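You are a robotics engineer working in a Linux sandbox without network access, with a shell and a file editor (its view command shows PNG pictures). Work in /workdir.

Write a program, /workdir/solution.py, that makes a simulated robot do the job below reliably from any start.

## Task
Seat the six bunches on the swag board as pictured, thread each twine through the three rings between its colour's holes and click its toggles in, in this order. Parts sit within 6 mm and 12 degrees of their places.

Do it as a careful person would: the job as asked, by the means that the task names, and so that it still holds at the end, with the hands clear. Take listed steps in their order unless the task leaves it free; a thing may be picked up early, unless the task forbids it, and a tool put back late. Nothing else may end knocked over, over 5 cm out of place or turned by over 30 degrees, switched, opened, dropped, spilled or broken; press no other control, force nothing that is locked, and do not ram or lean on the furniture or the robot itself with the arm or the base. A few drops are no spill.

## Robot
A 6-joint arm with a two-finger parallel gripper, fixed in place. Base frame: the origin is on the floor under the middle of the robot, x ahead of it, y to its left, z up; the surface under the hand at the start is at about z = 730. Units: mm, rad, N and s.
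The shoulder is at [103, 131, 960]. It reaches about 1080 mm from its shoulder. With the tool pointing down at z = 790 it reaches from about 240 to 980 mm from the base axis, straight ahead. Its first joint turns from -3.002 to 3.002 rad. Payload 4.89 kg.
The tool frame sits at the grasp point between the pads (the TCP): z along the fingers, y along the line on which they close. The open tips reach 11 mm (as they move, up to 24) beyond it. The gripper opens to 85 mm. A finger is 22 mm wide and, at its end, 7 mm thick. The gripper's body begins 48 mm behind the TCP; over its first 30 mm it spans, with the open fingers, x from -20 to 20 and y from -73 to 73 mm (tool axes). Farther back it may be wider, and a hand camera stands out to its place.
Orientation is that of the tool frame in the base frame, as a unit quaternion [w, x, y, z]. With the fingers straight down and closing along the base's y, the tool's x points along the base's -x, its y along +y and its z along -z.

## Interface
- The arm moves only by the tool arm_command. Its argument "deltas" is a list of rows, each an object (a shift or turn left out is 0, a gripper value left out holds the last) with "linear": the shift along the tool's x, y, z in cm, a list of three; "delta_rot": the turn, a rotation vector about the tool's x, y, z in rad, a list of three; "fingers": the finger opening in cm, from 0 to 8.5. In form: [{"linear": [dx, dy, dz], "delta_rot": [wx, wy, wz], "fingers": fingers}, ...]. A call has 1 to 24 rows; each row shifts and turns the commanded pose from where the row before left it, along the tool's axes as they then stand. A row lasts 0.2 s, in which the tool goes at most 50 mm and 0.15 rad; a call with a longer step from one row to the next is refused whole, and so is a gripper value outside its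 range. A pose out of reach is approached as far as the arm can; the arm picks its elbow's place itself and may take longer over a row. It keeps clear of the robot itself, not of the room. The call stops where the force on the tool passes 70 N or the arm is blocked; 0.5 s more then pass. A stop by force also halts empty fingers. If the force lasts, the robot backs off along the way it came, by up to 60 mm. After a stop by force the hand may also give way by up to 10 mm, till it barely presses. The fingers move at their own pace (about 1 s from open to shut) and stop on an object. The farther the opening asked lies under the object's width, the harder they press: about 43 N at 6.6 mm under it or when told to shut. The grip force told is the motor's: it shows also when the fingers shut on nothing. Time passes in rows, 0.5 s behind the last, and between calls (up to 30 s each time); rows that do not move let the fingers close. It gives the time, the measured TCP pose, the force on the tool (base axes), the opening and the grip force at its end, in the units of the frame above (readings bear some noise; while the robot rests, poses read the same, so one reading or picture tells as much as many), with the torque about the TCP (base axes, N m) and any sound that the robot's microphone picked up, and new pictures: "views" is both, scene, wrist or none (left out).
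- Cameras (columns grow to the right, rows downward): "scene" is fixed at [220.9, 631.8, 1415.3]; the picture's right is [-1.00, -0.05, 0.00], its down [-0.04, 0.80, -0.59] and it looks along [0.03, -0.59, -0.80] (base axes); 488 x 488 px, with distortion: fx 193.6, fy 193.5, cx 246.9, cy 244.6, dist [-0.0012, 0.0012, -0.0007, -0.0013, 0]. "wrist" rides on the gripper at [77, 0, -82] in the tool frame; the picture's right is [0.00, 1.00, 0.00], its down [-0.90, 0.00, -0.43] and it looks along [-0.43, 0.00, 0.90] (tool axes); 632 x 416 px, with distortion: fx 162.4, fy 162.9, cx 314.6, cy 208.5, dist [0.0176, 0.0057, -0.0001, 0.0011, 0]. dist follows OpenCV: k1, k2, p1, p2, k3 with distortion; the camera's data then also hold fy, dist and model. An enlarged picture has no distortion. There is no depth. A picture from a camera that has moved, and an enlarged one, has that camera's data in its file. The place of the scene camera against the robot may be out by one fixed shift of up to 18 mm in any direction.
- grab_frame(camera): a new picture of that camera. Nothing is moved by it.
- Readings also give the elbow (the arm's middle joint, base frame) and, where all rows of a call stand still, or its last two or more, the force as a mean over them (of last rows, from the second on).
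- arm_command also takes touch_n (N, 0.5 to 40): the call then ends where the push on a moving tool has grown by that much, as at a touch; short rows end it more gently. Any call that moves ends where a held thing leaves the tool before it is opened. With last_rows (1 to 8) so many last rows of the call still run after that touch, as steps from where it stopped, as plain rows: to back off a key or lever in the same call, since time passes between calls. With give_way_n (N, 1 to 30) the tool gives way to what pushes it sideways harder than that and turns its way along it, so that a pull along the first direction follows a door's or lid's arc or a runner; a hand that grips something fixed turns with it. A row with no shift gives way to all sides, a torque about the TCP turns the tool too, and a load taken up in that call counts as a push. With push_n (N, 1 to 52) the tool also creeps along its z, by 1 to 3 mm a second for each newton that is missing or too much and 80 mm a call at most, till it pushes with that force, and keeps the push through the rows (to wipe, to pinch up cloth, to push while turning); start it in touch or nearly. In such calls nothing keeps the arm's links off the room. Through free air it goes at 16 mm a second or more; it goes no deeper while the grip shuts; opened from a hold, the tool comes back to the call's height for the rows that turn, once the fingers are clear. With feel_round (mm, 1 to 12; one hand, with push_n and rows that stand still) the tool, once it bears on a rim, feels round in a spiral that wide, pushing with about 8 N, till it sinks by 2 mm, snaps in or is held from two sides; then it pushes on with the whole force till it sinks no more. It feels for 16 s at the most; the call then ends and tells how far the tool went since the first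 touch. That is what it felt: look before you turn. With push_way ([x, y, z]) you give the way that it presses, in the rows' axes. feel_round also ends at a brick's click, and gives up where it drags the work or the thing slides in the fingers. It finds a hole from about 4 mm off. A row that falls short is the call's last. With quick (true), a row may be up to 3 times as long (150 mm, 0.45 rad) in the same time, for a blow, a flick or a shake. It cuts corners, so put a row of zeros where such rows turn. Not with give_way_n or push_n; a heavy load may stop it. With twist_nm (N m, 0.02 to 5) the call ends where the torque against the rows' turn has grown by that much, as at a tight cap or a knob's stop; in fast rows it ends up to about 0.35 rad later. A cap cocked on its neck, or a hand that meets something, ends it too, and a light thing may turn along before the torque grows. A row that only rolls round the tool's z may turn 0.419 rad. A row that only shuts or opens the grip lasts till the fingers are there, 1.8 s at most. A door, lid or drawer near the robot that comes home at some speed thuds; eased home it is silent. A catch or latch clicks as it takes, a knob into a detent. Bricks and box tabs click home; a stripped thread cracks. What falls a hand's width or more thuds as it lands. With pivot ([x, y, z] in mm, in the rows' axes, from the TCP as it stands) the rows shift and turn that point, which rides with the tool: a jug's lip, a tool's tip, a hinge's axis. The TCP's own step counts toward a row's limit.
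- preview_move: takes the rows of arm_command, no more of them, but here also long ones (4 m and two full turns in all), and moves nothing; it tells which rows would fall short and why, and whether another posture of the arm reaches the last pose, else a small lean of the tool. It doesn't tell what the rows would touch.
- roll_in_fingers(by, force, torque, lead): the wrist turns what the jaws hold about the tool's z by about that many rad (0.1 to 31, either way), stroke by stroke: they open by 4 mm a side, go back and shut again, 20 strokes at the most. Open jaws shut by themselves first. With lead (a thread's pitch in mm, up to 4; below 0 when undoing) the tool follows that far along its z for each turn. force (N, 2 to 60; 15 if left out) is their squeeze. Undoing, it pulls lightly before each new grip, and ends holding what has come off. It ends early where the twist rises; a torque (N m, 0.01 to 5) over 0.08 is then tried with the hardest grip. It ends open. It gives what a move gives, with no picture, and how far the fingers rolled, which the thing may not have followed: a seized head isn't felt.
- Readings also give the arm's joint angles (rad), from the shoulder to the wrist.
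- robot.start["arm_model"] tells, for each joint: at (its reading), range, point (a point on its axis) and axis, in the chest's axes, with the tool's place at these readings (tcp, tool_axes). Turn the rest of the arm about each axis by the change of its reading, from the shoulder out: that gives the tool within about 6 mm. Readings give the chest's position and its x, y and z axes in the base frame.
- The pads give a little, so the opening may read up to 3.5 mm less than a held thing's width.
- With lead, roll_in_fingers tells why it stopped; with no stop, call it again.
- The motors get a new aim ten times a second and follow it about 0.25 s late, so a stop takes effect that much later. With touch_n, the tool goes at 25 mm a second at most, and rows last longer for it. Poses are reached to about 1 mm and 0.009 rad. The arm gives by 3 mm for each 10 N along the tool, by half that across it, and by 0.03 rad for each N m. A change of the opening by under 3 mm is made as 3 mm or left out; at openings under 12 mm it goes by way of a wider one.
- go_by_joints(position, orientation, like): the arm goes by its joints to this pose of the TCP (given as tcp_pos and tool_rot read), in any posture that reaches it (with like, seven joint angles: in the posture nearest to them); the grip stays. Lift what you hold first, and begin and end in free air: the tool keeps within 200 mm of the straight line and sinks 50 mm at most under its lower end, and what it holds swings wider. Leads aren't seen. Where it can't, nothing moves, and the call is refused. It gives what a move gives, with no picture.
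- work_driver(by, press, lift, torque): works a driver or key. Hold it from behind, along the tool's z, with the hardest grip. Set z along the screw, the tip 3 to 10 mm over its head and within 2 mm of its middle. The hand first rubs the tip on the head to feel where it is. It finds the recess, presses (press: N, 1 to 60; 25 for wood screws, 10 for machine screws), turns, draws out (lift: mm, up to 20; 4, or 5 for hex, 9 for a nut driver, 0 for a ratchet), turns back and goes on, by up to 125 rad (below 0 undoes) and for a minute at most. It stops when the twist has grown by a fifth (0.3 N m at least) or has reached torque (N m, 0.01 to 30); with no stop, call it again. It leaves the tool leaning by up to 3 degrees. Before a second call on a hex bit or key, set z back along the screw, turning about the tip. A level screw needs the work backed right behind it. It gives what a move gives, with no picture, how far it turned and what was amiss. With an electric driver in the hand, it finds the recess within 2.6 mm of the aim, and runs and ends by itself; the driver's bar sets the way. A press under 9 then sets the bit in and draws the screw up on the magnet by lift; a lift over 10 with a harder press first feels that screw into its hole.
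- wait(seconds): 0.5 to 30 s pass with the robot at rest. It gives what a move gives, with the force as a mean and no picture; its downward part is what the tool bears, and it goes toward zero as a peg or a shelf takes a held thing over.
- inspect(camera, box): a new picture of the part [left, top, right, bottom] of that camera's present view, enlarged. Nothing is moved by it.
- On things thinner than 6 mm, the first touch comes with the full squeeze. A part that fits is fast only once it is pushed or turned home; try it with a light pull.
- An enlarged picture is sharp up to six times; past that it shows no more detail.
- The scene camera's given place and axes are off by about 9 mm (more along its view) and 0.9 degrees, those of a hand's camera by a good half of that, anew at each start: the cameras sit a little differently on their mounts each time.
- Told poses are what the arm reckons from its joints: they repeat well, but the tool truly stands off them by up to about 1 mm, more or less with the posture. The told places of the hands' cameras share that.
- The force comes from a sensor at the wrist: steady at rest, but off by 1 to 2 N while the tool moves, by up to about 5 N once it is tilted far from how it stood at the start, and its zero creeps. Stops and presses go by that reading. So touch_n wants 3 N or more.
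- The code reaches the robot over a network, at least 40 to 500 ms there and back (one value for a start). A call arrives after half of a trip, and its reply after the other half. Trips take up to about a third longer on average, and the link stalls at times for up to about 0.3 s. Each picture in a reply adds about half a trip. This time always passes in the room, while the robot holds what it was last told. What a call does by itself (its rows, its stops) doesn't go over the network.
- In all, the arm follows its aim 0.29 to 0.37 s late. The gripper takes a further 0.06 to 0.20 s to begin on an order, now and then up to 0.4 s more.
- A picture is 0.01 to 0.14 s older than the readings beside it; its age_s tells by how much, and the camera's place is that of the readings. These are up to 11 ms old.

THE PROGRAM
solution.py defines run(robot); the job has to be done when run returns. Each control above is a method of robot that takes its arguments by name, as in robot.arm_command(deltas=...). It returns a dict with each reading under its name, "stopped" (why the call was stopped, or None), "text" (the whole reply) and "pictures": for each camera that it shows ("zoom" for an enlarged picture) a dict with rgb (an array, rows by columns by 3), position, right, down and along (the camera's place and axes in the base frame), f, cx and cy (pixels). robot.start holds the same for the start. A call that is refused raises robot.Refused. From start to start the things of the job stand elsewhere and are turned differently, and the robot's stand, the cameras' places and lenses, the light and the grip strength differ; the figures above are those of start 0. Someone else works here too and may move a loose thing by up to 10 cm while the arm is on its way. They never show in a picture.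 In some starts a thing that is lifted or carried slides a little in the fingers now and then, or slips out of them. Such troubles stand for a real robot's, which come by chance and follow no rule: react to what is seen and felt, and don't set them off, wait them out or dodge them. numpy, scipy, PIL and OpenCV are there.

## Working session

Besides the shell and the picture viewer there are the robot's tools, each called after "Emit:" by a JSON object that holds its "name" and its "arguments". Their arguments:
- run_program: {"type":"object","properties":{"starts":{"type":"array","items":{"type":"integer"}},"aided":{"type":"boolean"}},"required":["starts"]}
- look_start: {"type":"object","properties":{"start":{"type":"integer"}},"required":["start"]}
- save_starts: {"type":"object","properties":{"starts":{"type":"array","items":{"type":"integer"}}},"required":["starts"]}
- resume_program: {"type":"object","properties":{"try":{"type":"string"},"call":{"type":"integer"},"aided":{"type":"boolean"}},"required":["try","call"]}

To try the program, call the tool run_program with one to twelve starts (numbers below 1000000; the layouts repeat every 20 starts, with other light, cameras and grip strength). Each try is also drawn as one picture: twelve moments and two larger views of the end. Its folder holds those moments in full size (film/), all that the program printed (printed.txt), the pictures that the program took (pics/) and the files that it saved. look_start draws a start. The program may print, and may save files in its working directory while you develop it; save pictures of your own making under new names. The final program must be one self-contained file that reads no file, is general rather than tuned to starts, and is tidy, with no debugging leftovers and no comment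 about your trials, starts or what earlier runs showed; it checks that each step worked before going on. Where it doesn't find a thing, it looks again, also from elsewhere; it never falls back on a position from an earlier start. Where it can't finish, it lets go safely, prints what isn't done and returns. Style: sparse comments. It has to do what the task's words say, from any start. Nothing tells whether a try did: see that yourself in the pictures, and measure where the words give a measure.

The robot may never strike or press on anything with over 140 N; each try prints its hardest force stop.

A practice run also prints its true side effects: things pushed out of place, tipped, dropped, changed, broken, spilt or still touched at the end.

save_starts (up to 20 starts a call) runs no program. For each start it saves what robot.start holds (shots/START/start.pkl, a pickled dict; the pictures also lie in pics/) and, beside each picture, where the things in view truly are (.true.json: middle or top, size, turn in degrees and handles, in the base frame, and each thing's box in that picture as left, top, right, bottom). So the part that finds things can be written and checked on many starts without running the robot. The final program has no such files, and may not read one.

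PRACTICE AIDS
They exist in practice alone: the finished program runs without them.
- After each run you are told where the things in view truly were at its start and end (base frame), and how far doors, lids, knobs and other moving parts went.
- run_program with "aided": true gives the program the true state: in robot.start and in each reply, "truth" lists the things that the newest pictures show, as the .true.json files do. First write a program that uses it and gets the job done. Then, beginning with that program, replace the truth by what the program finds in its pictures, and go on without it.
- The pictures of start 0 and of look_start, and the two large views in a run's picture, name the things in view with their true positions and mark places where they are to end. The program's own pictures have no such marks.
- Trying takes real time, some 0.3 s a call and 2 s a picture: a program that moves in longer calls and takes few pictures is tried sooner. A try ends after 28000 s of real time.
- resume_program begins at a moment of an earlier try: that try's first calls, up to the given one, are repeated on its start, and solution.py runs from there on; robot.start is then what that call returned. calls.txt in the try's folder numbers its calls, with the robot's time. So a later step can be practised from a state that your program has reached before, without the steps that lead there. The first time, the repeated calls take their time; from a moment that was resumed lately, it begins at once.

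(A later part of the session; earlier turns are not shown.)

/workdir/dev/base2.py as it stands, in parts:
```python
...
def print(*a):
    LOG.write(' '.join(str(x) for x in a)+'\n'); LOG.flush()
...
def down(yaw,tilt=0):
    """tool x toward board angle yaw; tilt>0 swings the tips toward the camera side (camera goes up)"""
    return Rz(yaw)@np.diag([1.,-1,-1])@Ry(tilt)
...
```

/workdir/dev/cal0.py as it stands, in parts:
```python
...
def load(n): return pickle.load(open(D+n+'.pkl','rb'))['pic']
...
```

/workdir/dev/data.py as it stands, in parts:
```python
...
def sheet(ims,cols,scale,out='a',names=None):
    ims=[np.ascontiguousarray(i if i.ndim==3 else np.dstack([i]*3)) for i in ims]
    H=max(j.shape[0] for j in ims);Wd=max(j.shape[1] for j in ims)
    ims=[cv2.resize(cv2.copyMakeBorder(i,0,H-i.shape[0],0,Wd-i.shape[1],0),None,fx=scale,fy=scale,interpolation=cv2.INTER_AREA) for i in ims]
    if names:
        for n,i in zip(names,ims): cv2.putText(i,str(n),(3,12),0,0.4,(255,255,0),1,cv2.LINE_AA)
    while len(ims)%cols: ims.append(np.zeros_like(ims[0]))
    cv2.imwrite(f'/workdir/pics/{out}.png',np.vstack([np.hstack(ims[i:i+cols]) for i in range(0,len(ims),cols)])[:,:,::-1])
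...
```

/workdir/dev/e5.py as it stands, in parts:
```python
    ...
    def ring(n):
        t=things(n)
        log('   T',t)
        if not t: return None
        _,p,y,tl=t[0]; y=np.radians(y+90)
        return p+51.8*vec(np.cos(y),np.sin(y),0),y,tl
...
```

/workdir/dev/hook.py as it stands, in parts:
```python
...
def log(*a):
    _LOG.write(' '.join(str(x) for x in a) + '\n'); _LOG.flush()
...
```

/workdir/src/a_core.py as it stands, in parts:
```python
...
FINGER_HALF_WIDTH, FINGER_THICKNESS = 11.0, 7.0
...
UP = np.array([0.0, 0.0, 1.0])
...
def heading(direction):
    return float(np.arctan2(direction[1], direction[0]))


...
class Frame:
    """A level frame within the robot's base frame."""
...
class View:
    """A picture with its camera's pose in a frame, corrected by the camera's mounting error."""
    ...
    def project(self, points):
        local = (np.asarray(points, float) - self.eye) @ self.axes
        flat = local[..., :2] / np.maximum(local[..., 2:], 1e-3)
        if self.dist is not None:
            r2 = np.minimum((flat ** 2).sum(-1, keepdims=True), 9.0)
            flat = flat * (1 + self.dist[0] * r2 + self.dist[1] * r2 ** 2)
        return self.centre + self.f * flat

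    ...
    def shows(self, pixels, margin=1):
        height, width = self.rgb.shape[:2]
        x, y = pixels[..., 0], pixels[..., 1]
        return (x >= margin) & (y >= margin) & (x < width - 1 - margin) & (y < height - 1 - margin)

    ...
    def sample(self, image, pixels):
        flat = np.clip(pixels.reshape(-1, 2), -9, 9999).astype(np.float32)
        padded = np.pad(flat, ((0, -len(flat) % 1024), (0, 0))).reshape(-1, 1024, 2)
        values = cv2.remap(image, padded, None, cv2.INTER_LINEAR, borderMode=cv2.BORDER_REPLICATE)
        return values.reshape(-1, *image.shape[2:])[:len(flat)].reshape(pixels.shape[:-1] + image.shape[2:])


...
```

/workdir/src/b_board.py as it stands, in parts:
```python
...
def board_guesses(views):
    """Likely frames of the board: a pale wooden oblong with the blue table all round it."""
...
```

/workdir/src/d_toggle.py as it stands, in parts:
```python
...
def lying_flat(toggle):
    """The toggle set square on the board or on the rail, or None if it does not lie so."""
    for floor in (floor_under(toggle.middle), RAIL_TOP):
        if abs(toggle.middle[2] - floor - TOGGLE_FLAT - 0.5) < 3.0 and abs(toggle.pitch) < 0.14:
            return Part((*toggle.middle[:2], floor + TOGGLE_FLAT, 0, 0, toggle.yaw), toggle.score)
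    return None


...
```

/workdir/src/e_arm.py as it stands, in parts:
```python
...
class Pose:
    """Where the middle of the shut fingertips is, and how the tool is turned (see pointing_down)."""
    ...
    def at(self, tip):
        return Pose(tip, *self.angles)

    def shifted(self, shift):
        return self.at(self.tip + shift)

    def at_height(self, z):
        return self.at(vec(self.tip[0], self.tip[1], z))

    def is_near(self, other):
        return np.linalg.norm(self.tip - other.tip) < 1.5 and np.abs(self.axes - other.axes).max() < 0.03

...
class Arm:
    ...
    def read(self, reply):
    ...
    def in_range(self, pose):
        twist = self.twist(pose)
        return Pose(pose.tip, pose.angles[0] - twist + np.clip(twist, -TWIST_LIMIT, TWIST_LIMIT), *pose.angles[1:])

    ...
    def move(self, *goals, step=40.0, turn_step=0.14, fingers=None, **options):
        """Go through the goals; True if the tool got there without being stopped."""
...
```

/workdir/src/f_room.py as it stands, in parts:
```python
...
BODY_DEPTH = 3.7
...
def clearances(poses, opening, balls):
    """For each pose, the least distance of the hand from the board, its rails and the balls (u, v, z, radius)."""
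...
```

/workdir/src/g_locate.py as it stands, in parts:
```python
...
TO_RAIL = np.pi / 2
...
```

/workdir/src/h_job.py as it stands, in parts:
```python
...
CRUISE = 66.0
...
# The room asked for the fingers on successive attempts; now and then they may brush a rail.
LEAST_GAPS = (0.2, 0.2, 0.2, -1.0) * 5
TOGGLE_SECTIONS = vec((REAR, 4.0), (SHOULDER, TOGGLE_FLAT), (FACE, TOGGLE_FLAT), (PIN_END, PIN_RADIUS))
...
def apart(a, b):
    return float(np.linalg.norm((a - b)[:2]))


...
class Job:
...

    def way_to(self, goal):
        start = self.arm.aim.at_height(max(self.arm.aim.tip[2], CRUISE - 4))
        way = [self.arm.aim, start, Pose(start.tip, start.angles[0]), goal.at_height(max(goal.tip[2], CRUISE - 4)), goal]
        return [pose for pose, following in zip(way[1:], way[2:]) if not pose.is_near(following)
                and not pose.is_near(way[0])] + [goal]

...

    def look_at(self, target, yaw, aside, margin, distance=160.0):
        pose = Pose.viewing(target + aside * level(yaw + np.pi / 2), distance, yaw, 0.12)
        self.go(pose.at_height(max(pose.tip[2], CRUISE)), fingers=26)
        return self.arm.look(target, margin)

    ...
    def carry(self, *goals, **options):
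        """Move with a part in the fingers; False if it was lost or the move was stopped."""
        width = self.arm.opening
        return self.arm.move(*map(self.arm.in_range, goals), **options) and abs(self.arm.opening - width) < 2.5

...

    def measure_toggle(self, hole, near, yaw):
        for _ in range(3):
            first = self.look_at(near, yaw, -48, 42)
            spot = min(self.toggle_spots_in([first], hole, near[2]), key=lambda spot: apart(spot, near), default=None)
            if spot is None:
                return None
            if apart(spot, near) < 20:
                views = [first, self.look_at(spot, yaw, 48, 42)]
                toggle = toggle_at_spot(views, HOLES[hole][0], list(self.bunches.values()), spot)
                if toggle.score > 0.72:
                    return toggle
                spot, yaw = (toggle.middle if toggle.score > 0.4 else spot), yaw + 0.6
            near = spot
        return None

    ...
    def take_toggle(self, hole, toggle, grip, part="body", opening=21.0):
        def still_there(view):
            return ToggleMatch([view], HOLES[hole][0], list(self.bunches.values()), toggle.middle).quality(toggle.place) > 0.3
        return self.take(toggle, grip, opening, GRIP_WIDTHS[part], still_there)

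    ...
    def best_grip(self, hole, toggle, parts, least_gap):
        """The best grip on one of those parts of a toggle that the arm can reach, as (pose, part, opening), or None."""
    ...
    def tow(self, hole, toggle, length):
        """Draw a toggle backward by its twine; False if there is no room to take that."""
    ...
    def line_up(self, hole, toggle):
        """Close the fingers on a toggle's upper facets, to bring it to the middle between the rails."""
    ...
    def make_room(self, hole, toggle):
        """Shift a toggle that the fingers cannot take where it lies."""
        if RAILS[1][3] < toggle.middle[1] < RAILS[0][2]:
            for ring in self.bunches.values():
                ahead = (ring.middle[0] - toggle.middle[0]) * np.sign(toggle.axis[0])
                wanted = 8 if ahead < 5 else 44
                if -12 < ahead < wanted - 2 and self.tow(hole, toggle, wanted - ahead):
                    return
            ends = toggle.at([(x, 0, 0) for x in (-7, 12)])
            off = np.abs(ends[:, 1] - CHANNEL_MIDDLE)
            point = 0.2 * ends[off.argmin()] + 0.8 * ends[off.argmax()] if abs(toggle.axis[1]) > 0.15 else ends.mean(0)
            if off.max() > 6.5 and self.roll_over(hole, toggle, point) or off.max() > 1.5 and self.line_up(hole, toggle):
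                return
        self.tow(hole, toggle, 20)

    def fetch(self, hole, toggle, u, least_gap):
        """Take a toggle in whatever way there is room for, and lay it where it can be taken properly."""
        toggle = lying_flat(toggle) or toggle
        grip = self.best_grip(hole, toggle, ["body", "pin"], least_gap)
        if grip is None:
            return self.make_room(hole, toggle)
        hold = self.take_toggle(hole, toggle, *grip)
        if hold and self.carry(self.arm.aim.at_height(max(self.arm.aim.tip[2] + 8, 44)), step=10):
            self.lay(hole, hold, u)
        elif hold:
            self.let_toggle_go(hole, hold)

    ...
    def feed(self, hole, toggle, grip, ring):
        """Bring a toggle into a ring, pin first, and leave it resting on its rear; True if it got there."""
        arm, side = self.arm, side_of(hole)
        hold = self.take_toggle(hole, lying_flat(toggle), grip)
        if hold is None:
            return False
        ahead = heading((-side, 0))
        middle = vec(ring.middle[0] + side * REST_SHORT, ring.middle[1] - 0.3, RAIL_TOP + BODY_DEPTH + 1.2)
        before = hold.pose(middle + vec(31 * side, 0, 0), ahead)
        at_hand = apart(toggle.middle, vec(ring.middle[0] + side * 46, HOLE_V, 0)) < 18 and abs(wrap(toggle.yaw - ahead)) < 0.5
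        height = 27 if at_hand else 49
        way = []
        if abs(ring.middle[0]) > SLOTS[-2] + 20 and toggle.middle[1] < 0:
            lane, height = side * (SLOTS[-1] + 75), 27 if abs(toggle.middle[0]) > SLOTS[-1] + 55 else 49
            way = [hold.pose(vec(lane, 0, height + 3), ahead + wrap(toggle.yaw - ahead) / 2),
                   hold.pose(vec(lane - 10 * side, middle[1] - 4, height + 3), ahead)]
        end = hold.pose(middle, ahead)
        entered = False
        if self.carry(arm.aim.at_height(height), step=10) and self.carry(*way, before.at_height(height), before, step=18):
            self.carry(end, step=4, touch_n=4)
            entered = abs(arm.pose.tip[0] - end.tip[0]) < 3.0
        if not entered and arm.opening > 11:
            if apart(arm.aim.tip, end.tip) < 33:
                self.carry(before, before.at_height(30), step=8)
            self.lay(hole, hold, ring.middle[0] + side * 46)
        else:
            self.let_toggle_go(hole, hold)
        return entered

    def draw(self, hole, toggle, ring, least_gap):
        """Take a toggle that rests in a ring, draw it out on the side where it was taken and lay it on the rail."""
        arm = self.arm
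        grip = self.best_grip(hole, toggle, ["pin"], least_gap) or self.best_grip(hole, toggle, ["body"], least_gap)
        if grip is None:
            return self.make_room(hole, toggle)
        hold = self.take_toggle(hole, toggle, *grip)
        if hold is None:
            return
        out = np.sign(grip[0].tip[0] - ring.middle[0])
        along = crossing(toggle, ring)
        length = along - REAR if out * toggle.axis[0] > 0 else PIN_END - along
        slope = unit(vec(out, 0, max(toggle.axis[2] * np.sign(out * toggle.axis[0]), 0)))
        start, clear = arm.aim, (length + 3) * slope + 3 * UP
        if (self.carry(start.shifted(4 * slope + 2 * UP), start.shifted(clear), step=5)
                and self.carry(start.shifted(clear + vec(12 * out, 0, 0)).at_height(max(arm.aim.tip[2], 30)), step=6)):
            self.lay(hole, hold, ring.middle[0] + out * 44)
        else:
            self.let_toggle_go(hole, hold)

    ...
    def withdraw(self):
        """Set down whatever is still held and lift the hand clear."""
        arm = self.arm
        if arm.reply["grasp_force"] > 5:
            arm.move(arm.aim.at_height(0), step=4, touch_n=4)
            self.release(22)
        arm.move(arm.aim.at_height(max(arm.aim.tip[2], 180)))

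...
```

```bash
cd /workdir && cat > dev/st.py <<'E'
import re,glob,sys,numpy as np
np.set_printoptions(suppress=True,precision=1,linewidth=200)
R=[]
for pat in sys.argv[1:]:
  for f in sorted(glob.glob(f'/workdir/runs/{pat}_*/log.txt')):
    L=open(f).read().split('\n'); fed=False
    for l in L:
        if 'feed = True' in l: fed=True
        elif fed and l.startswith('>>') and ' draw ' in l:
            fed=False; n=[float(x) for x in re.findall(r'-?\d+\.?\d*',l.split('draw')[1])]
            u,v,z,r,p,y,s,ru,rv=n[1:10]; sd=np.sign(ru)
            yy=y if sd<0 else (180-y+180)%360-180
            R.append((abs(ru),sd*(u-ru),v-rv,z,p,yy,v+25*np.cos(np.radians(p))*np.sin(np.radians(yy))))
R=np.array(R)
for k in (275,185,95):
    r=R[abs(R[:,0]-k)<9]; print(k,len(r),'mean',r.mean(0)[1:],'std',r.std(0)[1:]); print('   yaw',np.sort(r[:,5]).round().astype(int)); print('   short',np.sort(r[:,1]))
E
python3 dev/st.py 022 027
```

```text
275 24 mean [  7.7  -0.5  10.4  20.8  -0.9 127. ] std [1.5 1.4 0.7 6.5 4.9 2.3]
   yaw [-10  -7  -7  -6  -6  -6  -6  -4  -4  -3  -1  -1  -1  -1   0   1   2   2   3   4   5   6   8   8]
   short [2.  5.9 6.3 7.  7.1 7.3 7.3 7.6 7.7 7.8 7.9 7.9 8.  8.  8.2 8.2 8.3 8.5 8.7 8.8 8.8 9.  9.1 9.5]
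185 24 mean [  8.1  -0.5  10.3  21.6   2.2 128.1] std [0.8 1.6 0.4 2.5 7.4 2.6]
   yaw [-13  -9  -5  -4  -4  -3  -2  -2  -2  -1   1   1   1   2   2   4   5   7   8   9  10  11  18  18]
   short [6.6 6.8 7.1 7.1 7.2 7.4 7.5 7.5 7.6 7.6 7.7 7.8 7.9 8.4 8.5 8.5 8.7 8.7 8.8 9.1 9.1 9.2 9.3 9.4]
95 24 mean [  8.7  -0.   10.2  21.8   1.2 128.3] std [1.  1.8 0.4 2.6 9.6 2.6]
   yaw [-17 -16 -10  -9  -3  -3  -2  -2  -2  -1  -1  -1   0   1   1   2   4   4   7   8  12  15  17  26]
   short [ 6.5  7.8  7.9  8.   8.   8.   8.1  8.3  8.3  8.3  8.4  8.4  8.4  8.6  8.8  9.1  9.1  9.1  9.1  9.2  9.2  9.3  9.7 12.3]
```

```bash
cd /workdir && grep -c 'NOT THERE' runs/02[27]_*/log.txt | tr '\n' ' '; python3 - <<'E'
p='src/h_job.py'; s=open(p).read()
def rep(a,b,cnt=1):
    global s
    assert s.count(a)>=1,a
    s=s.replace(a,b)
rep('''        """Shift a toggle that the fingers cannot take where it lies."""''','''        """Shift a toggle that the fingers cannot take where it lies; False if there is no way to."""''')
rep('''and self.tow(hole, toggle, wanted - ahead):
                    return
''','''and self.tow(hole, toggle, wanted - ahead):
                    return True
''')
rep('''self.line_up(hole, toggle):
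                return
        self.tow(hole, toggle, 20)
''','''self.line_up(hole, toggle):
                return True
        return self.tow(hole, toggle, 20)

    def take_somehow(self, hole, toggle, choices, least_gap):
        """Take a toggle by the first choice of parts that there is room for, or else make room; its hold or None."""
        for gap in (least_gap, BRUSHING):
            for parts in choices:
                if grip := self.best_grip(hole, toggle, parts, gap):
                    return self.take_toggle(hole, toggle, *grip)
            if gap == least_gap and self.make_room(hole, toggle):
                break
        return None
''')
rep('''        toggle = lying_flat(toggle) or toggle
        grip = self.best_grip(hole, toggle, ["body", "pin"], least_gap)
        if grip is None:
            return self.make_room(hole, toggle)
        hold = self.take_toggle(hole, toggle, *grip)
''','''        hold = self.take_somehow(hole, toggle, [("body", "pin")], least_gap)
''')
rep('''        grip = self.best_grip(hole, toggle, ["pin"], least_gap) or self.best_grip(hole, toggle, ["body"], least_gap)
        if grip is None:
            return self.make_room(hole, toggle)
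        hold = self.take_toggle(hole, toggle, *grip)
        if hold is None:
            return
        out = np.sign(grip[0].tip[0] - ring.middle[0])''','''        hold = self.take_somehow(hole, toggle, [("pin",), ("body",)], least_gap)
        if hold is None:
            return
        out = np.sign(arm.aim.tip[0] - ring.middle[0])''')
rep('''LEAST_GAPS = (0.2, 0.2, 0.2, -1.0) * 5''','''BRUSHING = -1.0
LEAST_GAPS = (0.2, 0.2, 0.2, BRUSHING) * 5''')
rep('''        ahead = heading((-side, 0))
''','''        # The pin is turned a little away from the rail, to leave room for taking it.
        ahead = heading((-side, -0.09))
''')
rep('''take_toggle(hole, lying_flat(toggle), grip)''','''take_toggle(hole, toggle, grip)''')
rep('''        toggle = lying_flat(toggle)
        grip = toggle and Pose(toggle.at((0.5 - FINGER_HALF_WIDTH, 0, -BODY_DEPTH)), toggle.yaw)
        if grip and clearances(''','''        grip = Pose(toggle.at((0.5 - FINGER_HALF_WIDTH, 0, -BODY_DEPTH)), toggle.yaw)
        if lying_flat(toggle) and clearances(''')
rep('''        toggle = lying_flat(toggle)
        if toggle is None:
            return None
''','''        if not lying_flat(toggle):
            return None
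''')
open(p,'w').write(s)
p='dev/hook2.py'; s=open(p).read()
open(p,'w').write(s)
E
dev/mk
```

```text
runs/022_start0/log.txt:0 runs/022_start1/log.txt:0 runs/022_start18/log.txt:0 runs/022_start3/log.txt:0 runs/022_start4/log.txt:0 runs/022_start5/log.txt:0 runs/027_start11/log.txt:0 runs/027_start12/log.txt:0 runs/027_start6/log.txt:0 runs/027_start7/log.txt:0 runs/027_start8/log.txt:0 runs/027_start9/log.txt:0 
```

Emit:
{"name": "run_program", "arguments": {"starts": [13,14,15,17,19,38], "aided": true}}

```text
start 13: the program ran to its end; ended at 852 s after 585 calls; force stops 0; side effects: none; picture: runs/028_start13/film.png
truly, at the start (base frame, mm): ringed willow bunch middle [469.0, -437.0, 759.0], turned 45.0 degrees; ringed bud bunch middle [617.0, -288.0, 759.0], turned 45.0 degrees; ringed berry bunch middle [320.0, -585.0, 759.0], turned 45.0 degrees; ringed fern bunch middle [691.0, -214.0, 759.0], turned 45.0 degrees; ringed heather bunch middle [394.0, -511.0, 759.0], turned 45.0 degrees; ringed eucalyptus bunch middle [543.0, -363.0, 759.0], turned 45.0 degrees; red twine middle [180.0, -590.0, 743.0]; blue twine middle [696.0, -74.0, 743.0]; blue toggle middle [810.0, -157.0, 747.0], turned 45.0 degrees; blue toggle middle [779.0, -188.0, 747.0], turned 45.0 degrees; swag board middle [438.0, -332.0, 743.0], turned 45.0 degrees; bud posy middle [856.0, 216.0, 806.0], turned -135.0 degrees
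truly, at the end (base frame, mm): ringed willow bunch middle [191.0, -473.0, 759.0], turned 45.0 degrees; ringed bud bunch middle [255.0, -411.0, 759.0], turned 44.0 degrees; ringed berry bunch middle [318.0, -347.0, 759.0], turned 44.0 degrees; ringed fern bunch middle [453.0, -211.0, 759.0], turned 46.0 degrees; ringed heather bunch middle [516.0, -148.0, 759.0], turned 46.0 degrees; ringed eucalyptus bunch middle [580.0, -85.0, 759.0], turned 45.0 degrees; red twine middle [186.0, -399.0, 754.0]; red toggle middle [82.0, -464.0, 767.0], turned 149.0 degrees; red toggle middle [306.0, -240.0, 767.0], turned -130.0 degrees; blue twine middle [504.0, -89.0, 755.0]; blue toggle middle [570.0, 24.0, 767.0], turned -149.0 degrees; blue toggle middle [346.0, -200.0, 767.0], turned -104.0 degrees; swag board middle [438.0, -332.0, 743.0], turned 45.0 degrees
Done: six bunches seated, two twines threaded, four toggles in.

start 14: the program ran to its end; ended at 856 s after 587 calls; force stops 0; side effects: none; picture: runs/028_start14/film.png
truly, at the start (base frame, mm): ringed willow bunch middle [469.0, -507.0, 759.0], turned 45.0 degrees; ringed bud bunch middle [617.0, -359.0, 759.0], turned 45.0 degrees; ringed berry bunch middle [320.0, -656.0, 759.0], turned 45.0 degrees; ringed fern bunch middle [691.0, -284.0, 759.0], turned 45.0 degrees; ringed heather bunch middle [395.0, -582.0, 759.0], turned 45.0 degrees; ringed eucalyptus bunch middle [543.0, -433.0, 759.0], turned 45.0 degrees; red twine middle [180.0, -661.0, 743.0]; red toggle middle [263.0, -774.0, 747.0], turned 45.0 degrees; red toggle middle [294.0, -743.0, 747.0], turned 45.0 degrees; blue twine middle [696.0, -145.0, 743.0]; blue toggle middle [810.0, -227.0, 747.0], turned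 45.0 degrees; blue toggle middle [779.0, -258.0, 747.0], turned 45.0 degrees; swag board middle [439.0, -403.0, 743.0], turned 45.0 degrees
truly, at the end (base frame, mm): ringed willow bunch middle [190.0, -544.0, 759.0], turned 45.0 degrees; ringed bud bunch middle [253.0, -480.0, 759.0], turned 45.0 degrees; ringed berry bunch middle [317.0, -416.0, 759.0], turned 45.0 degrees; ringed fern bunch middle [451.0, -281.0, 759.0], turned 45.0 degrees; ringed heather bunch middle [515.0, -219.0, 759.0], turned 45.0 degrees; ringed eucalyptus bunch middle [579.0, -156.0, 759.0], turned 45.0 degrees; red twine middle [185.0, -470.0, 754.0]; red toggle middle [82.0, -535.0, 767.0], turned 173.0 degrees; red toggle middle [306.0, -311.0, 767.0], turned 169.0 degrees; blue twine middle [504.0, -150.0, 756.0]; blue toggle middle [570.0, -47.0, 767.0], turned -133.0 degrees; blue toggle middle [346.0, -271.0, 767.0], turned -81.0 degrees; swag board middle [439.0, -403.0, 743.0], turned 45.0 degrees
Done: six bunches seated, two twines threaded, four toggles in.

start 15: the program ran to its end; ended at 1092 s after 560 calls; force stops 0; side effects: none; picture: runs/028_start15/film.png
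truly, at the start (base frame, mm): ringed willow bunch middle [610.0, -507.0, 759.0], turned 45.0 degrees; ringed bud bunch middle [759.0, -359.0, 759.0], turned 45.0 degrees; ringed berry bunch middle [462.0, -656.0, 759.0], turned 45.0 degrees; ringed fern bunch middle [833.0, -284.0, 759.0], turned 45.0 degrees; ringed heather bunch middle [536.0, -582.0, 759.0], turned 45.0 degrees; ringed eucalyptus bunch middle [684.0, -433.0, 759.0], turned 45.0 degrees; red twine middle [322.0, -661.0, 743.0]; red toggle middle [404.0, -774.0, 747.0], turned 45.0 degrees; red toggle middle [435.0, -743.0, 747.0], turned 45.0 degrees; blue twine middle [838.0, -145.0, 743.0]; blue toggle middle [951.0, -227.0, 747.0], turned 45.0 degrees; blue toggle middle [920.0, -258.0, 747.0], turned 45.0 degrees; swag board middle [580.0, -403.0, 743.0], turned 45.0 degrees
truly, at the end (base frame, mm): ringed willow bunch middle [332.0, -543.0, 759.0], turned 45.0 degrees; ringed bud bunch middle [395.0, -480.0, 759.0], turned 44.0 degrees; ringed berry bunch middle [459.0, -417.0, 759.0], turned 45.0 degrees; ringed fern bunch middle [594.0, -282.0, 759.0], turned 45.0 degrees; ringed heather bunch middle [658.0, -219.0, 759.0], turned 45.0 degrees; ringed eucalyptus bunch middle [721.0, -155.0, 759.0], turned 46.0 degrees; red twine middle [334.0, -470.0, 756.0]; red toggle middle [224.0, -535.0, 767.0], turned -137.0 degrees; red toggle middle [448.0, -310.0, 767.0], turned 110.0 degrees; blue twine middle [647.0, -157.0, 756.0]; blue toggle middle [711.0, -46.0, 767.0], turned -133.0 degrees; blue toggle middle [487.0, -271.0, 767.0], turned -20.0 degrees; swag board middle [580.0, -403.0, 743.0], turned 45.0 degrees
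Done: six bunches seated, two twines threaded, four toggles in.

start 17: the program ran to its end; ended at 996 s after 564 calls; force stops 0; side effects: none; picture: runs/028_start17/film.png
truly, at the start (base frame, mm): ringed willow bunch middle [539.0, -437.0, 759.0], turned 45.0 degrees; ringed bud bunch middle [688.0, -288.0, 759.0], turned 45.0 degrees; ringed berry bunch middle [391.0, -585.0, 759.0], turned 45.0 degrees; ringed fern bunch middle [762.0, -214.0, 759.0], turned 45.0 degrees; ringed heather bunch middle [465.0, -511.0, 759.0], turned 45.0 degrees; ringed eucalyptus bunch middle [614.0, -363.0, 759.0], turned 45.0 degrees; red twine middle [251.0, -590.0, 743.0]; red toggle middle [333.0, -704.0, 747.0], turned 45.0 degrees; red toggle middle [364.0, -673.0, 747.0], turned 45.0 degrees; blue twine middle [767.0, -74.0, 743.0]; blue toggle middle [881.0, -157.0, 747.0], turned 45.0 degrees; blue toggle middle [850.0, -188.0, 747.0], turned 45.0 degrees
truly, at the end (base frame, mm): ringed willow bunch middle [261.0, -473.0, 759.0], turned 45.0 degrees; ringed bud bunch middle [325.0, -410.0, 759.0], turned 45.0 degrees; ringed berry bunch middle [388.0, -345.0, 759.0], turned 45.0 degrees; ringed fern bunch middle [524.0, -212.0, 759.0], turned 46.0 degrees; ringed heather bunch middle [587.0, -149.0, 759.0], turned 45.0 degrees; ringed eucalyptus bunch middle [650.0, -85.0, 759.0], turned 45.0 degrees; red twine middle [262.0, -399.0, 756.0]; red toggle middle [153.0, -464.0, 767.0], turned 173.0 degrees; red toggle middle [377.0, -240.0, 767.0], turned 170.0 degrees; blue twine middle [577.0, -82.0, 754.0]; blue toggle middle [641.0, 24.0, 767.0], turned -134.0 degrees; blue toggle middle [417.0, -200.0, 767.0], turned -81.0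 degrees; swag board middle [509.0, -332.0, 743.0], turned 45.0 degrees; swag leaflet middle [828.0, -571.0, 863.0], turned -145.0 degrees
Done: six bunches seated, two twines threaded, four toggles in.

start 19: the program ran to its end; ended at 1040 s after 571 calls; force stops 0; side effects: none; picture: runs/028_start19/film.png
truly, at the start (base frame, mm): ringed willow bunch middle [504.0, -401.0, 759.0], turned 45.0 degrees; ringed bud bunch middle [652.0, -253.0, 759.0], turned 45.0 degrees; ringed berry bunch middle [355.0, -550.0, 759.0], turned 45.0 degrees; ringed fern bunch middle [727.0, -179.0, 759.0], turned 45.0 degrees; ringed heather bunch middle [430.0, -476.0, 759.0], turned 45.0 degrees; ringed eucalyptus bunch middle [578.0, -327.0, 759.0], turned 45.0 degrees; red twine middle [216.0, -555.0, 743.0]; red toggle middle [298.0, -668.0, 747.0], turned 45.0 degrees; red toggle middle [329.0, -637.0, 747.0], turned 45.0 degrees; blue twine middle [732.0, -39.0, 743.0]; blue toggle middle [845.0, -121.0, 747.0], turned 45.0 degrees; blue toggle middle [814.0, -152.0, 747.0], turned 45.0 degrees; swag board middle [474.0, -297.0, 743.0], turned 45.0 degrees
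truly, at the end (base frame, mm): ringed willow bunch middle [225.0, -439.0, 759.0], turned 44.0 degrees; ringed bud bunch middle [289.0, -374.0, 759.0], turned 45.0 degrees; ringed berry bunch middle [352.0, -311.0, 759.0], turned 45.0 degrees; ringed fern bunch middle [485.0, -175.0, 759.0], turned 45.0 degrees; ringed heather bunch middle [550.0, -113.0, 759.0], turned 45.0 degrees; ringed eucalyptus bunch middle [615.0, -50.0, 759.0], turned 45.0 degrees; red twine middle [221.0, -364.0, 755.0]; red toggle middle [341.0, -204.0, 767.0], turned -161.0 degrees; blue twine middle [542.0, -46.0, 755.0]; blue toggle middle [605.0, 59.0, 767.0], turned -134.0 degrees; blue toggle middle [381.0, -165.0, 767.0], turned -105.0 degrees; swag board middle [474.0, -297.0, 743.0], turned 45.0 degrees; swag leaflet middle [825.0, -484.0, 863.0], turned -117.0 degrees
Done: six bunches seated, two twines threaded, four toggles in.

start 38: the program ran to its end; ended at 969 s after 626 calls; force stops 0; side effects: none; picture: runs/028_start38/film.png
truly, at the start (base frame, mm): ringed willow bunch middle [539.0, -437.0, 759.0], turned 45.0 degrees; ringed bud bunch middle [688.0, -288.0, 759.0], turned 45.0 degrees; ringed berry bunch middle [391.0, -585.0, 759.0], turned 45.0 degrees; ringed fern bunch middle [823.0, -248.0, 759.0], turned -135.0 degrees; ringed heather bunch middle [465.0, -511.0, 759.0], turned 45.0 degrees; ringed eucalyptus bunch middle [614.0, -363.0, 759.0], turned 45.0 degrees; red twine middle [251.0, -590.0, 743.0]; red toggle middle [333.0, -704.0, 747.0], turned 45.0 degrees; red toggle middle [364.0, -673.0, 747.0], turned 45.0 degrees; blue twine middle [767.0, -74.0, 743.0]; blue toggle middle [881.0, -157.0, 747.0], turned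 45.0 degrees; blue toggle middle [850.0, -188.0, 747.0], turned 45.0 degrees
truly, at the end (base frame, mm): ringed willow bunch middle [260.0, -474.0, 759.0], turned 45.0 degrees; ringed bud bunch middle [325.0, -411.0, 759.0], turned 44.0 degrees; ringed berry bunch middle [388.0, -347.0, 759.0], turned 45.0 degrees; ringed fern bunch middle [522.0, -213.0, 759.0], turned 43.0 degrees; ringed heather bunch middle [585.0, -148.0, 759.0], turned 45.0 degrees; ringed eucalyptus bunch middle [650.0, -85.0, 759.0], turned 45.0 degrees; red twine middle [257.0, -401.0, 754.0]; red toggle middle [153.0, -464.0, 767.0], turned 179.0 degrees; red toggle middle [377.0, -240.0, 767.0], turned -131.0 degrees; blue twine middle [574.0, -88.0, 756.0]; blue toggle middle [641.0, 24.0, 767.0], turned -149.0 degrees; blue toggle middle [417.0, -200.0, 767.0], turned -110.0 degrees; swag board middle [509.0, -332.0, 743.0], turned 45.0 degrees
Done: six bunches seated, two twines threaded, four toggles in.
```

```bash
cd /workdir; dev/sm 028; grep -h 'twine_runs_through =' runs/028_*/log.txt | awk '{print $5}' | sort | uniq -c; python3 dev/st.py 028;  grep -c 'NOT THERE' runs/028_*/log.txt | tr '\n' ' '
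```

```text
028_start13: DONE | seats 6 feed 6 draw 6 fetch 0 tow 0 roll 0 line 0 ins 4 press 1 snap 4 miss 0 lost 0 short 2 cannot 8 cpu 42
028_start14: DONE | seats 6 feed 6 draw 6 fetch 1 tow 0 roll 0 line 0 ins 4 press 0 snap 4 miss 0 lost 0 short 3 cannot 4 cpu 43
028_start15: DONE | seats 6 feed 6 draw 6 fetch 0 tow 0 roll 0 line 0 ins 4 press 0 snap 4 miss 0 lost 0 short 0 cannot 0 cpu 43
028_start17: DONE | seats 6 feed 6 draw 6 fetch 0 tow 0 roll 0 line 0 ins 4 press 0 snap 4 miss 0 lost 0 short 0 cannot 4 cpu 41
028_start19: DONE | seats 6 feed 6 draw 6 fetch 0 tow 2 roll 1 line 1 ins 4 press 0 snap 4 miss 0 lost 0 short 0 cannot 9 cpu 44
028_start38: DONE | seats 7 feed 6 draw 7 fetch 0 tow 0 roll 0 line 0 ins 4 press 2 snap 4 miss 0 lost 2 short 2 cannot 4 cpu 45
     72 True
275 12 mean [  7.9   0.5  10.   21.8  -2.8 127.1] std [0.8 1.3 0.4 2.1 6.5 3. ]
   yaw [-11 -10 -10  -7  -7  -4  -2  -2  -1   5   7  10]
   short [6.6 6.6 7.1 7.5 7.6 7.8 8.  8.1 8.3 8.4 9.  9.3]
185 12 mean [  7.9   0.8  10.1  23.1  -2.7 127.4] std [ 0.7  1.5  0.3  1.7 10.1  3.8]
   yaw [-13 -12 -11 -11 -11  -7  -5  -2   6   7   7  21]
   short [6.5 7.2 7.5 7.5 7.6 7.9 8.  8.1 8.6 8.6 8.7 8.8]
95 12 mean [  8.4   1.4   9.9  22.   -9.  125.5] std [1.1 1.5 0.3 2.8 5.2 2.1]
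   yaw [-18 -17 -14 -11 -11 -10  -7  -6  -4  -4  -3  -2]
   short [ 7.3  7.3  7.6  7.7  7.8  7.8  8.1  8.2  8.7  9.  10.  10.9]
runs/028_start13/log.txt:0 runs/028_start14/log.txt:0 runs/028_start15/log.txt:0 runs/028_start17/log.txt:0 runs/028_start19/log.txt:0 runs/028_start38/log.txt:0 
```

View /workdir/runs/028_start19/film.png

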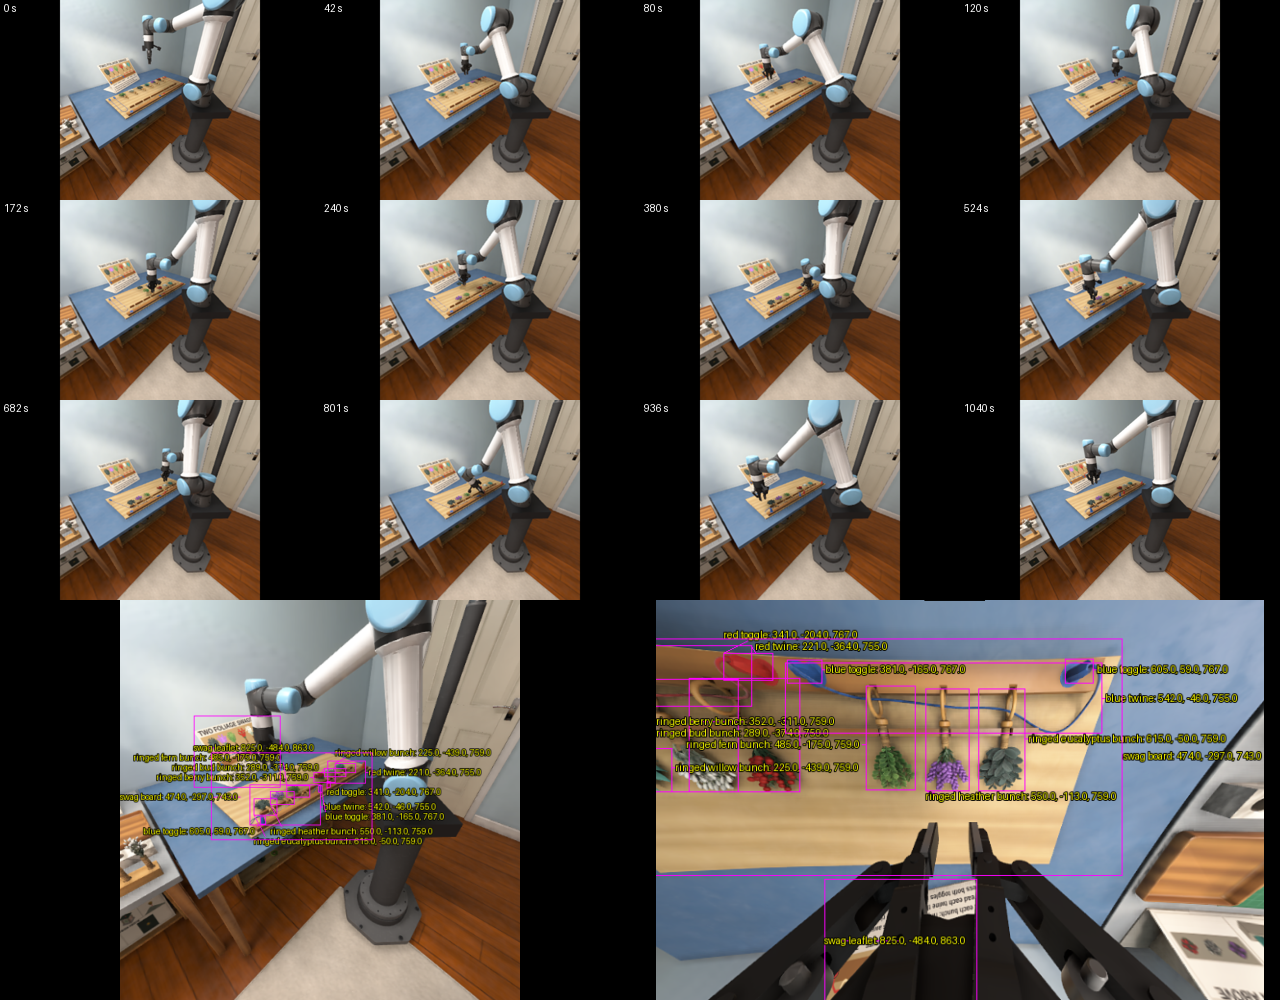

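```bash
cd /workdir && f() { sed -e 's/array//g; s/  */ /g; s/stopped in row/row/; s/the force on the tool changed by as much as was ask/touch/; s/ toggle err/ e/; s/measure_toggle/mt/; s/\] \[-\?[0-9. ]*\] r.*$/]/' | grep -v -E ' look v|best_grip = None|twine_runs|CANNOT|= True$' | cut -c1-150; }; for s in 13 14 38; do echo == $s; cat runs/028_start$s/log.txt | f | grep -B2 -A2 -E 'STOP None|left the|press_home'; done
```

```text
== 13
<< #139 measure_bunch = [274.7 127.4 17.4] r0 p-0.2 y90.3 s0.78 | eucalyptus err [-0.2 0.9 -0.5] 0 0
>> #139 survey
#140 move [-210. -100. 200.] [90. 0. 0.] err [-1.9 2.7 -1.1] F [-0.1 0.5 0. ] o 25.8 STOP None 212.1
#141 move [-211.9 -97.3 198.9] [90. 0. 0.] err [ 0.4 -0. -0.1] F [-0. 0.6 -0.1] o 25.8 213.3
#142 move [-210.9 0. 116. ] [90. 0. 0.] err [ 0.8 -0.1 0.2] F [-0.1 -0. -0.3] o 25.8 215.0
--
#469 move [230. 97.8 66. ] [90. 0. 0.] err [-0.3 -0.6 0.1] F [ 0.1 0.1 -0.2] o 25.5 686.3
<< #470 lift_in_hole = 4.48
>> #470 press_home 3 False
#471 move [445. 96.6 74.1] [90. 0. 0.] err [ 0. -0. -0.4] F [-0.5 0.5 0. ] o 25.5 688.8
#473 move [245. 96.6 74.1] [90. 0. 0.] err [0.4 0. 0. ] F [0.1 0.2 0. ] o 25.5 691.2
--
#477 fingers 0.0 14.3 28.1 F [-0.1 0.3 0.4]
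 SOUND ['heard: snap']
#478 move [345. 158. 15.1] [465. 0. 0.] err [ 0.6 -1.2 9.1] F [-0.2 2.9 22.1] o 13.3 STOP None 701.0
#479 fingers 21 20.7 0.0 F [-0.1 0.4 0.4]
#480 move [345. 158. 50.] [105. 0. 0.] err [0.4 0. 0.2] F [ 0.1 0. -0.1] o 20.7 704.2
== 14
#246 move [-36.3 178.3 18.4] [ 56. -24. 0.] err [-0.4 0. -0.1] F [-0.1 0.1 -0.7] o 5.9 358.3
#247 fingers 12 11.8 0.1 F [ 0.1 0.4 -0.7]
#248 move [-28.5 190.1 50. ] [ 56. -24. -0.] err [ -4.4 -6. -15.5] F [-0.2 0.2 -1.1] o 11.8 STOP None 361.3
#249 move [-44.9 81.7 76.1] [56. 0. 0.] err [ 0.8 -0. -0.3] F [-0.4 0.1 -0.5] o 25.9 363.8
#251 move [-125.3 136.5 76.1] [56. 0. 0.] err [-0. 0.2 -0.2] F [-0.4 -0.1 -0.1] o 25.9 365.6
--
#418 fingers 22 22.6 0.0 F [ 0.6 0.6 -0.7]
#419 move [-325.8 174.5 50. ] [ 41. -39. -0.] err [-0.8 0.6 -0.2] F [ 0.6 0.4 -1.1] o 22.6 604.5
#420 move [-230. 97.8 66. ] [90. 0. 0.] err [-96.6 77.4 -13.4] F [ 0.3 0.4 -1.3] o 26.3 STOP None 606.1
#421 move [-326.6 175.1 96. ] [ 41. -39. -0.] err [ 0. 0. -43.4] F [ 0.4 0.2 -1.4] o 26.3 STOP None 607.1
#422 move [-278.3 0. 116. ] [90. 0. 0.] err [0.9 0.7 0.1] F [-0.5 0.4 -0.2] o 26.3 610.2
#423 move [-230. 97.8 66. ] [90. 0. 0.] err [-0. 0. 1.2] F [-0.6 -0.3 -0.2] o 26.3 611.8
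== 38
#29 fingers 0 4.8 25.3 F [-0.1 -0.5 0.3]
<< #29 take = Hold([ 0. -0. 2.5],0)
#30 move [-52.2 -42.9 66.3] [90. 0. 0.] err [ 0.1 0.2 -0.1] F [-0.3 -0.3 -0.3] o 0.0 STOP row 5: the held thing left the tool; the commanded pose is 4
#31 fingers 20 20.1 0.0 F [-0.2 -0.2 -0.1]
#32 move [-52.1 -42.6 96.2] [90. 0. 0.] err [ 0.3 -0.4 -0.2] F [ 0. -0.3 -0.3] o 20.1 53.0
--
#222 fingers 0 6.0 26.7 F [-0.7 -0.4 -0.5]
<< #222 take = Hold([-26.7 -0. 5.8],-24)
#223 move [-141.2 134. 27.9] [19. 2. 29.] err [-2. -0.2 -0.7] F [-1. -0.7 -0.7] o 0.0 STOP row 7: the held thing left the tool; the commanded pose is 
#224 fingers 12 12.1 0.1 F [-1.3 -0.7 -0.5]
#225 move [-139.1 119.6 53.3] [19. 1. 30.] err [-0.2 0.2 -0.2] F [-0.8 -0.4 -0.7] o 12.1 358.1
--
#455 move [-460. 97.8 66. ] [90. 0. 0.] err [-0.1 0.9 -0.1] F [-0.4 -0.3 -0.4] o 26.4 691.7
<< #456 lift_in_hole = 4.65
>> #456 press_home 0 False
#457 move [-245. 96.6 74.3] [90. 0. 0.] err [-0.2 0. 0.9] F [-0.6 -0.6 -0.5] o 26.4 694.2
#459 move [-445. 96.6 74.3] [90. 0. 0.] err [-1.1 -0.2 -0.8] F [-0.2 -0.6 -0.7] o 26.4 696.5
--
#463 fingers 0.0 13.3 27.5 F [-0.6 -0.1 0.2]
 SOUND ['heard: snap']
#464 move [-345. 158. 15.2] [375. 0. 0.] err [-0.8 -0.5 7.5] F [ 0.2 2.3 20.5] o 13.3 STOP None 708.0
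#465 fingers 21 20.7 0.0 F [-0.4 -0.4 -0.2]
#466 move [-345. 158. 50.] [15. 0. 0.] err [ 0.3 0. -0.2] F [-0.8 -0.4 -0.6] o 20.7 711.9
--
#510 move [230. 97.8 66. ] [90. 0. 0.] err [-0.7 -0.9 -0.5] F [-0.5 -0.6 0. ] o 25.7 795.5
<< #511 lift_in_hole = 4.25
>> #511 press_home 3 False
#512 move [445. 96.6 73.9] [90. 0. 0.] err [ 0.1 0.5 -0.5] F [-0.9 -0.5 -0.1] o 25.7 798.2
#514 move [245. 96.6 73.9] [90. 0. 0.] err [ 0.4 -0.6 0.2] F [-0.4 -0.4 -0.4] o 25.7 800.7
--
#518 fingers 0.0 13.3 28.0 F [-0.8 -0.3 0.6]
 SOUND ['heard: snap']
#519 move [345. 158. 14.8] [465. 0. 0.] err [ 0.5 -0.4 8.6] F [-1.9 2.6 20.1] o 12.8 STOP None 810.7
#520 fingers 21 20.7 0.1 F [-0.6 -0.4 -0.1]
#521 move [345. 158. 50.] [105. 0. 0.] err [0. 0.1 0.2] F [-0.5 -0.4 -0.6] o 20.7 814.4
```

```bash
cd /workdir && python3 - <<'E'
p='src/h_job.py'; s=open(p).read()
a=s.index('    def way_to(self'); b=s.index('    def look_at(self')
s=s[:a]+'''    def way_to(self, goal, height=CRUISE - 4):
        """Up, upright, across and down."""
        aim = self.arm.aim
        way = [aim]
        for pose in (aim.at_least(44), Pose(aim.at_least(height).tip, aim.angles[0]), goal.at_least(height)):
            if not pose.is_near(way[-1]) and not pose.is_near(goal):
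                way.append(pose)
        return way[1:] + [goal]

    def go(self, goal, fingers=None):
        arm = self.arm
        goal = arm.in_range(goal)
        if arm.move(*self.way_to(goal), fingers=fingers) or apart(arm.aim.tip, goal.tip) < 8 and arm.move(goal):
            return True
        over_board = Pose(((arm.aim.tip[0] + goal.tip[0]) / 2, 0, CRUISE + 50), TO_RAIL)
        arm.move(*self.way_to(over_board, CRUISE + 30), fingers=fingers)
        return arm.move(*self.way_to(goal, CRUISE + 30))

'''+s[b:]
s=s.replace("self.go(pose.at_height(max(pose.tip[2], CRUISE)), fingers=26)","self.go(pose.at_least(CRUISE), fingers=26)")
s=s.replace("arm.move(arm.aim.at_height(max(arm.aim.tip[2], 180)))","self.go(Pose(arm.aim.at_least(180).tip, arm.aim.angles[0]))")
s=s.replace("self.carry(self.arm.aim.at_height(max(self.arm.aim.tip[2] + 8, 44)), step=10)","self.carry(self.arm.aim.shifted(8 * UP).at_least(44), step=10)")
open(p,'w').write(s)
p='src/e_arm.py'; s=open(p).read()
s=s.replace('''    def is_near(self''','''    def at_least(self, z):
        return self.at_height(max(self.tip[2], z))

    def is_near(self''')
open(p,'w').write(s)
E
for d in runs/02[278]_*; do echo -n "$(basename $d):s$(grep -c '>> .* survey' $d/log.txt),b$(grep -c 'measure_bunch = None' $d/log.txt),t$(grep -c 'measure_toggle = None' $d/log.txt) "; done; echo; ls shots/0 shots/0/pics; python3 - <<'E'
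import json,glob,numpy as np,cv2
ims=[]
for k in range(20):
    for cam in ('scene','wrist'):
        t=json.load(open(f'/workdir/shots/{k}/pics/000_{cam}.true.json'))
        if k==0 and cam=='scene': print(t.keys())
        for x in t['things']:
            if 'leaflet' in x['name']: print(k,cam,x['box'],end='; ')
E
```

```text
022_start0:s2,b0,t0 022_start1:s2,b0,t0 022_start18:s3,b4,t0 022_start3:s2,b0,t0 022_start4:s2,b1,t0 022_start5:s2,b0,t0 027_start11:s2,b0,t0 027_start12:s2,b0,t0 027_start6:s2,b0,t0 027_start7:s2,b0,t0 027_start8:s2,b0,t0 027_start9:s2,b1,t0 028_start13:s2,b0,t0 028_start14:s2,b0,t0 028_start15:s2,b0,t0 028_start17:s2,b0,t0 028_start19:s2,b0,t0 028_start38:s2,b1,t0 
shots/0:
pics
start.pkl

shots/0/pics:
000_scene.json
000_scene.png
000_scene.true.json
000_wrist.json
000_wrist.png
000_wrist.true.json
dict_keys(['time_s', 'things'])
2 scene [374, 157, 493, 317]; 2 wrist [-58, 138, 279, 454]; 10 scene [361, 147, 491, 264]; 10 wrist [182, 235, 403, 388]; 11 scene [91, 162, 205, 251]; 11 wrist [-53, 149, 295, 431]; 
```

```bash
cd /workdir && cat > /tmp/c.py <<'E'
exec(open('/workdir/dev/data.py').read())
ims=[]
for k in range(20):
    st=pickle.load(open(f'/workdir/shots/{k}/start.pkl','rb'))
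    views=[View(p,Frame()) for p in st['pictures'].values()]
    fr=board_guesses(views)[0]
    best=None
    for p in st['pictures'].values():
        v=View(p,fr)
        # plane v=-385, u -330..330, z 0..260
        u,z=np.meshgrid(np.linspace(330,-330,380),np.linspace(280,-10,170))
        P=np.stack([u,-330-0.35*z,z],-1); px=v.project(P)
        im=np.uint8(v.sample(v.rgb.astype(np.float32),px)*v.shows(px)[...,None])
        ims.append(im)
sheet(ims,4,1.0,names=[f'{k//2}' for k in range(40)])
E
python3 /tmp/c.py
```

```text
(no output)
```

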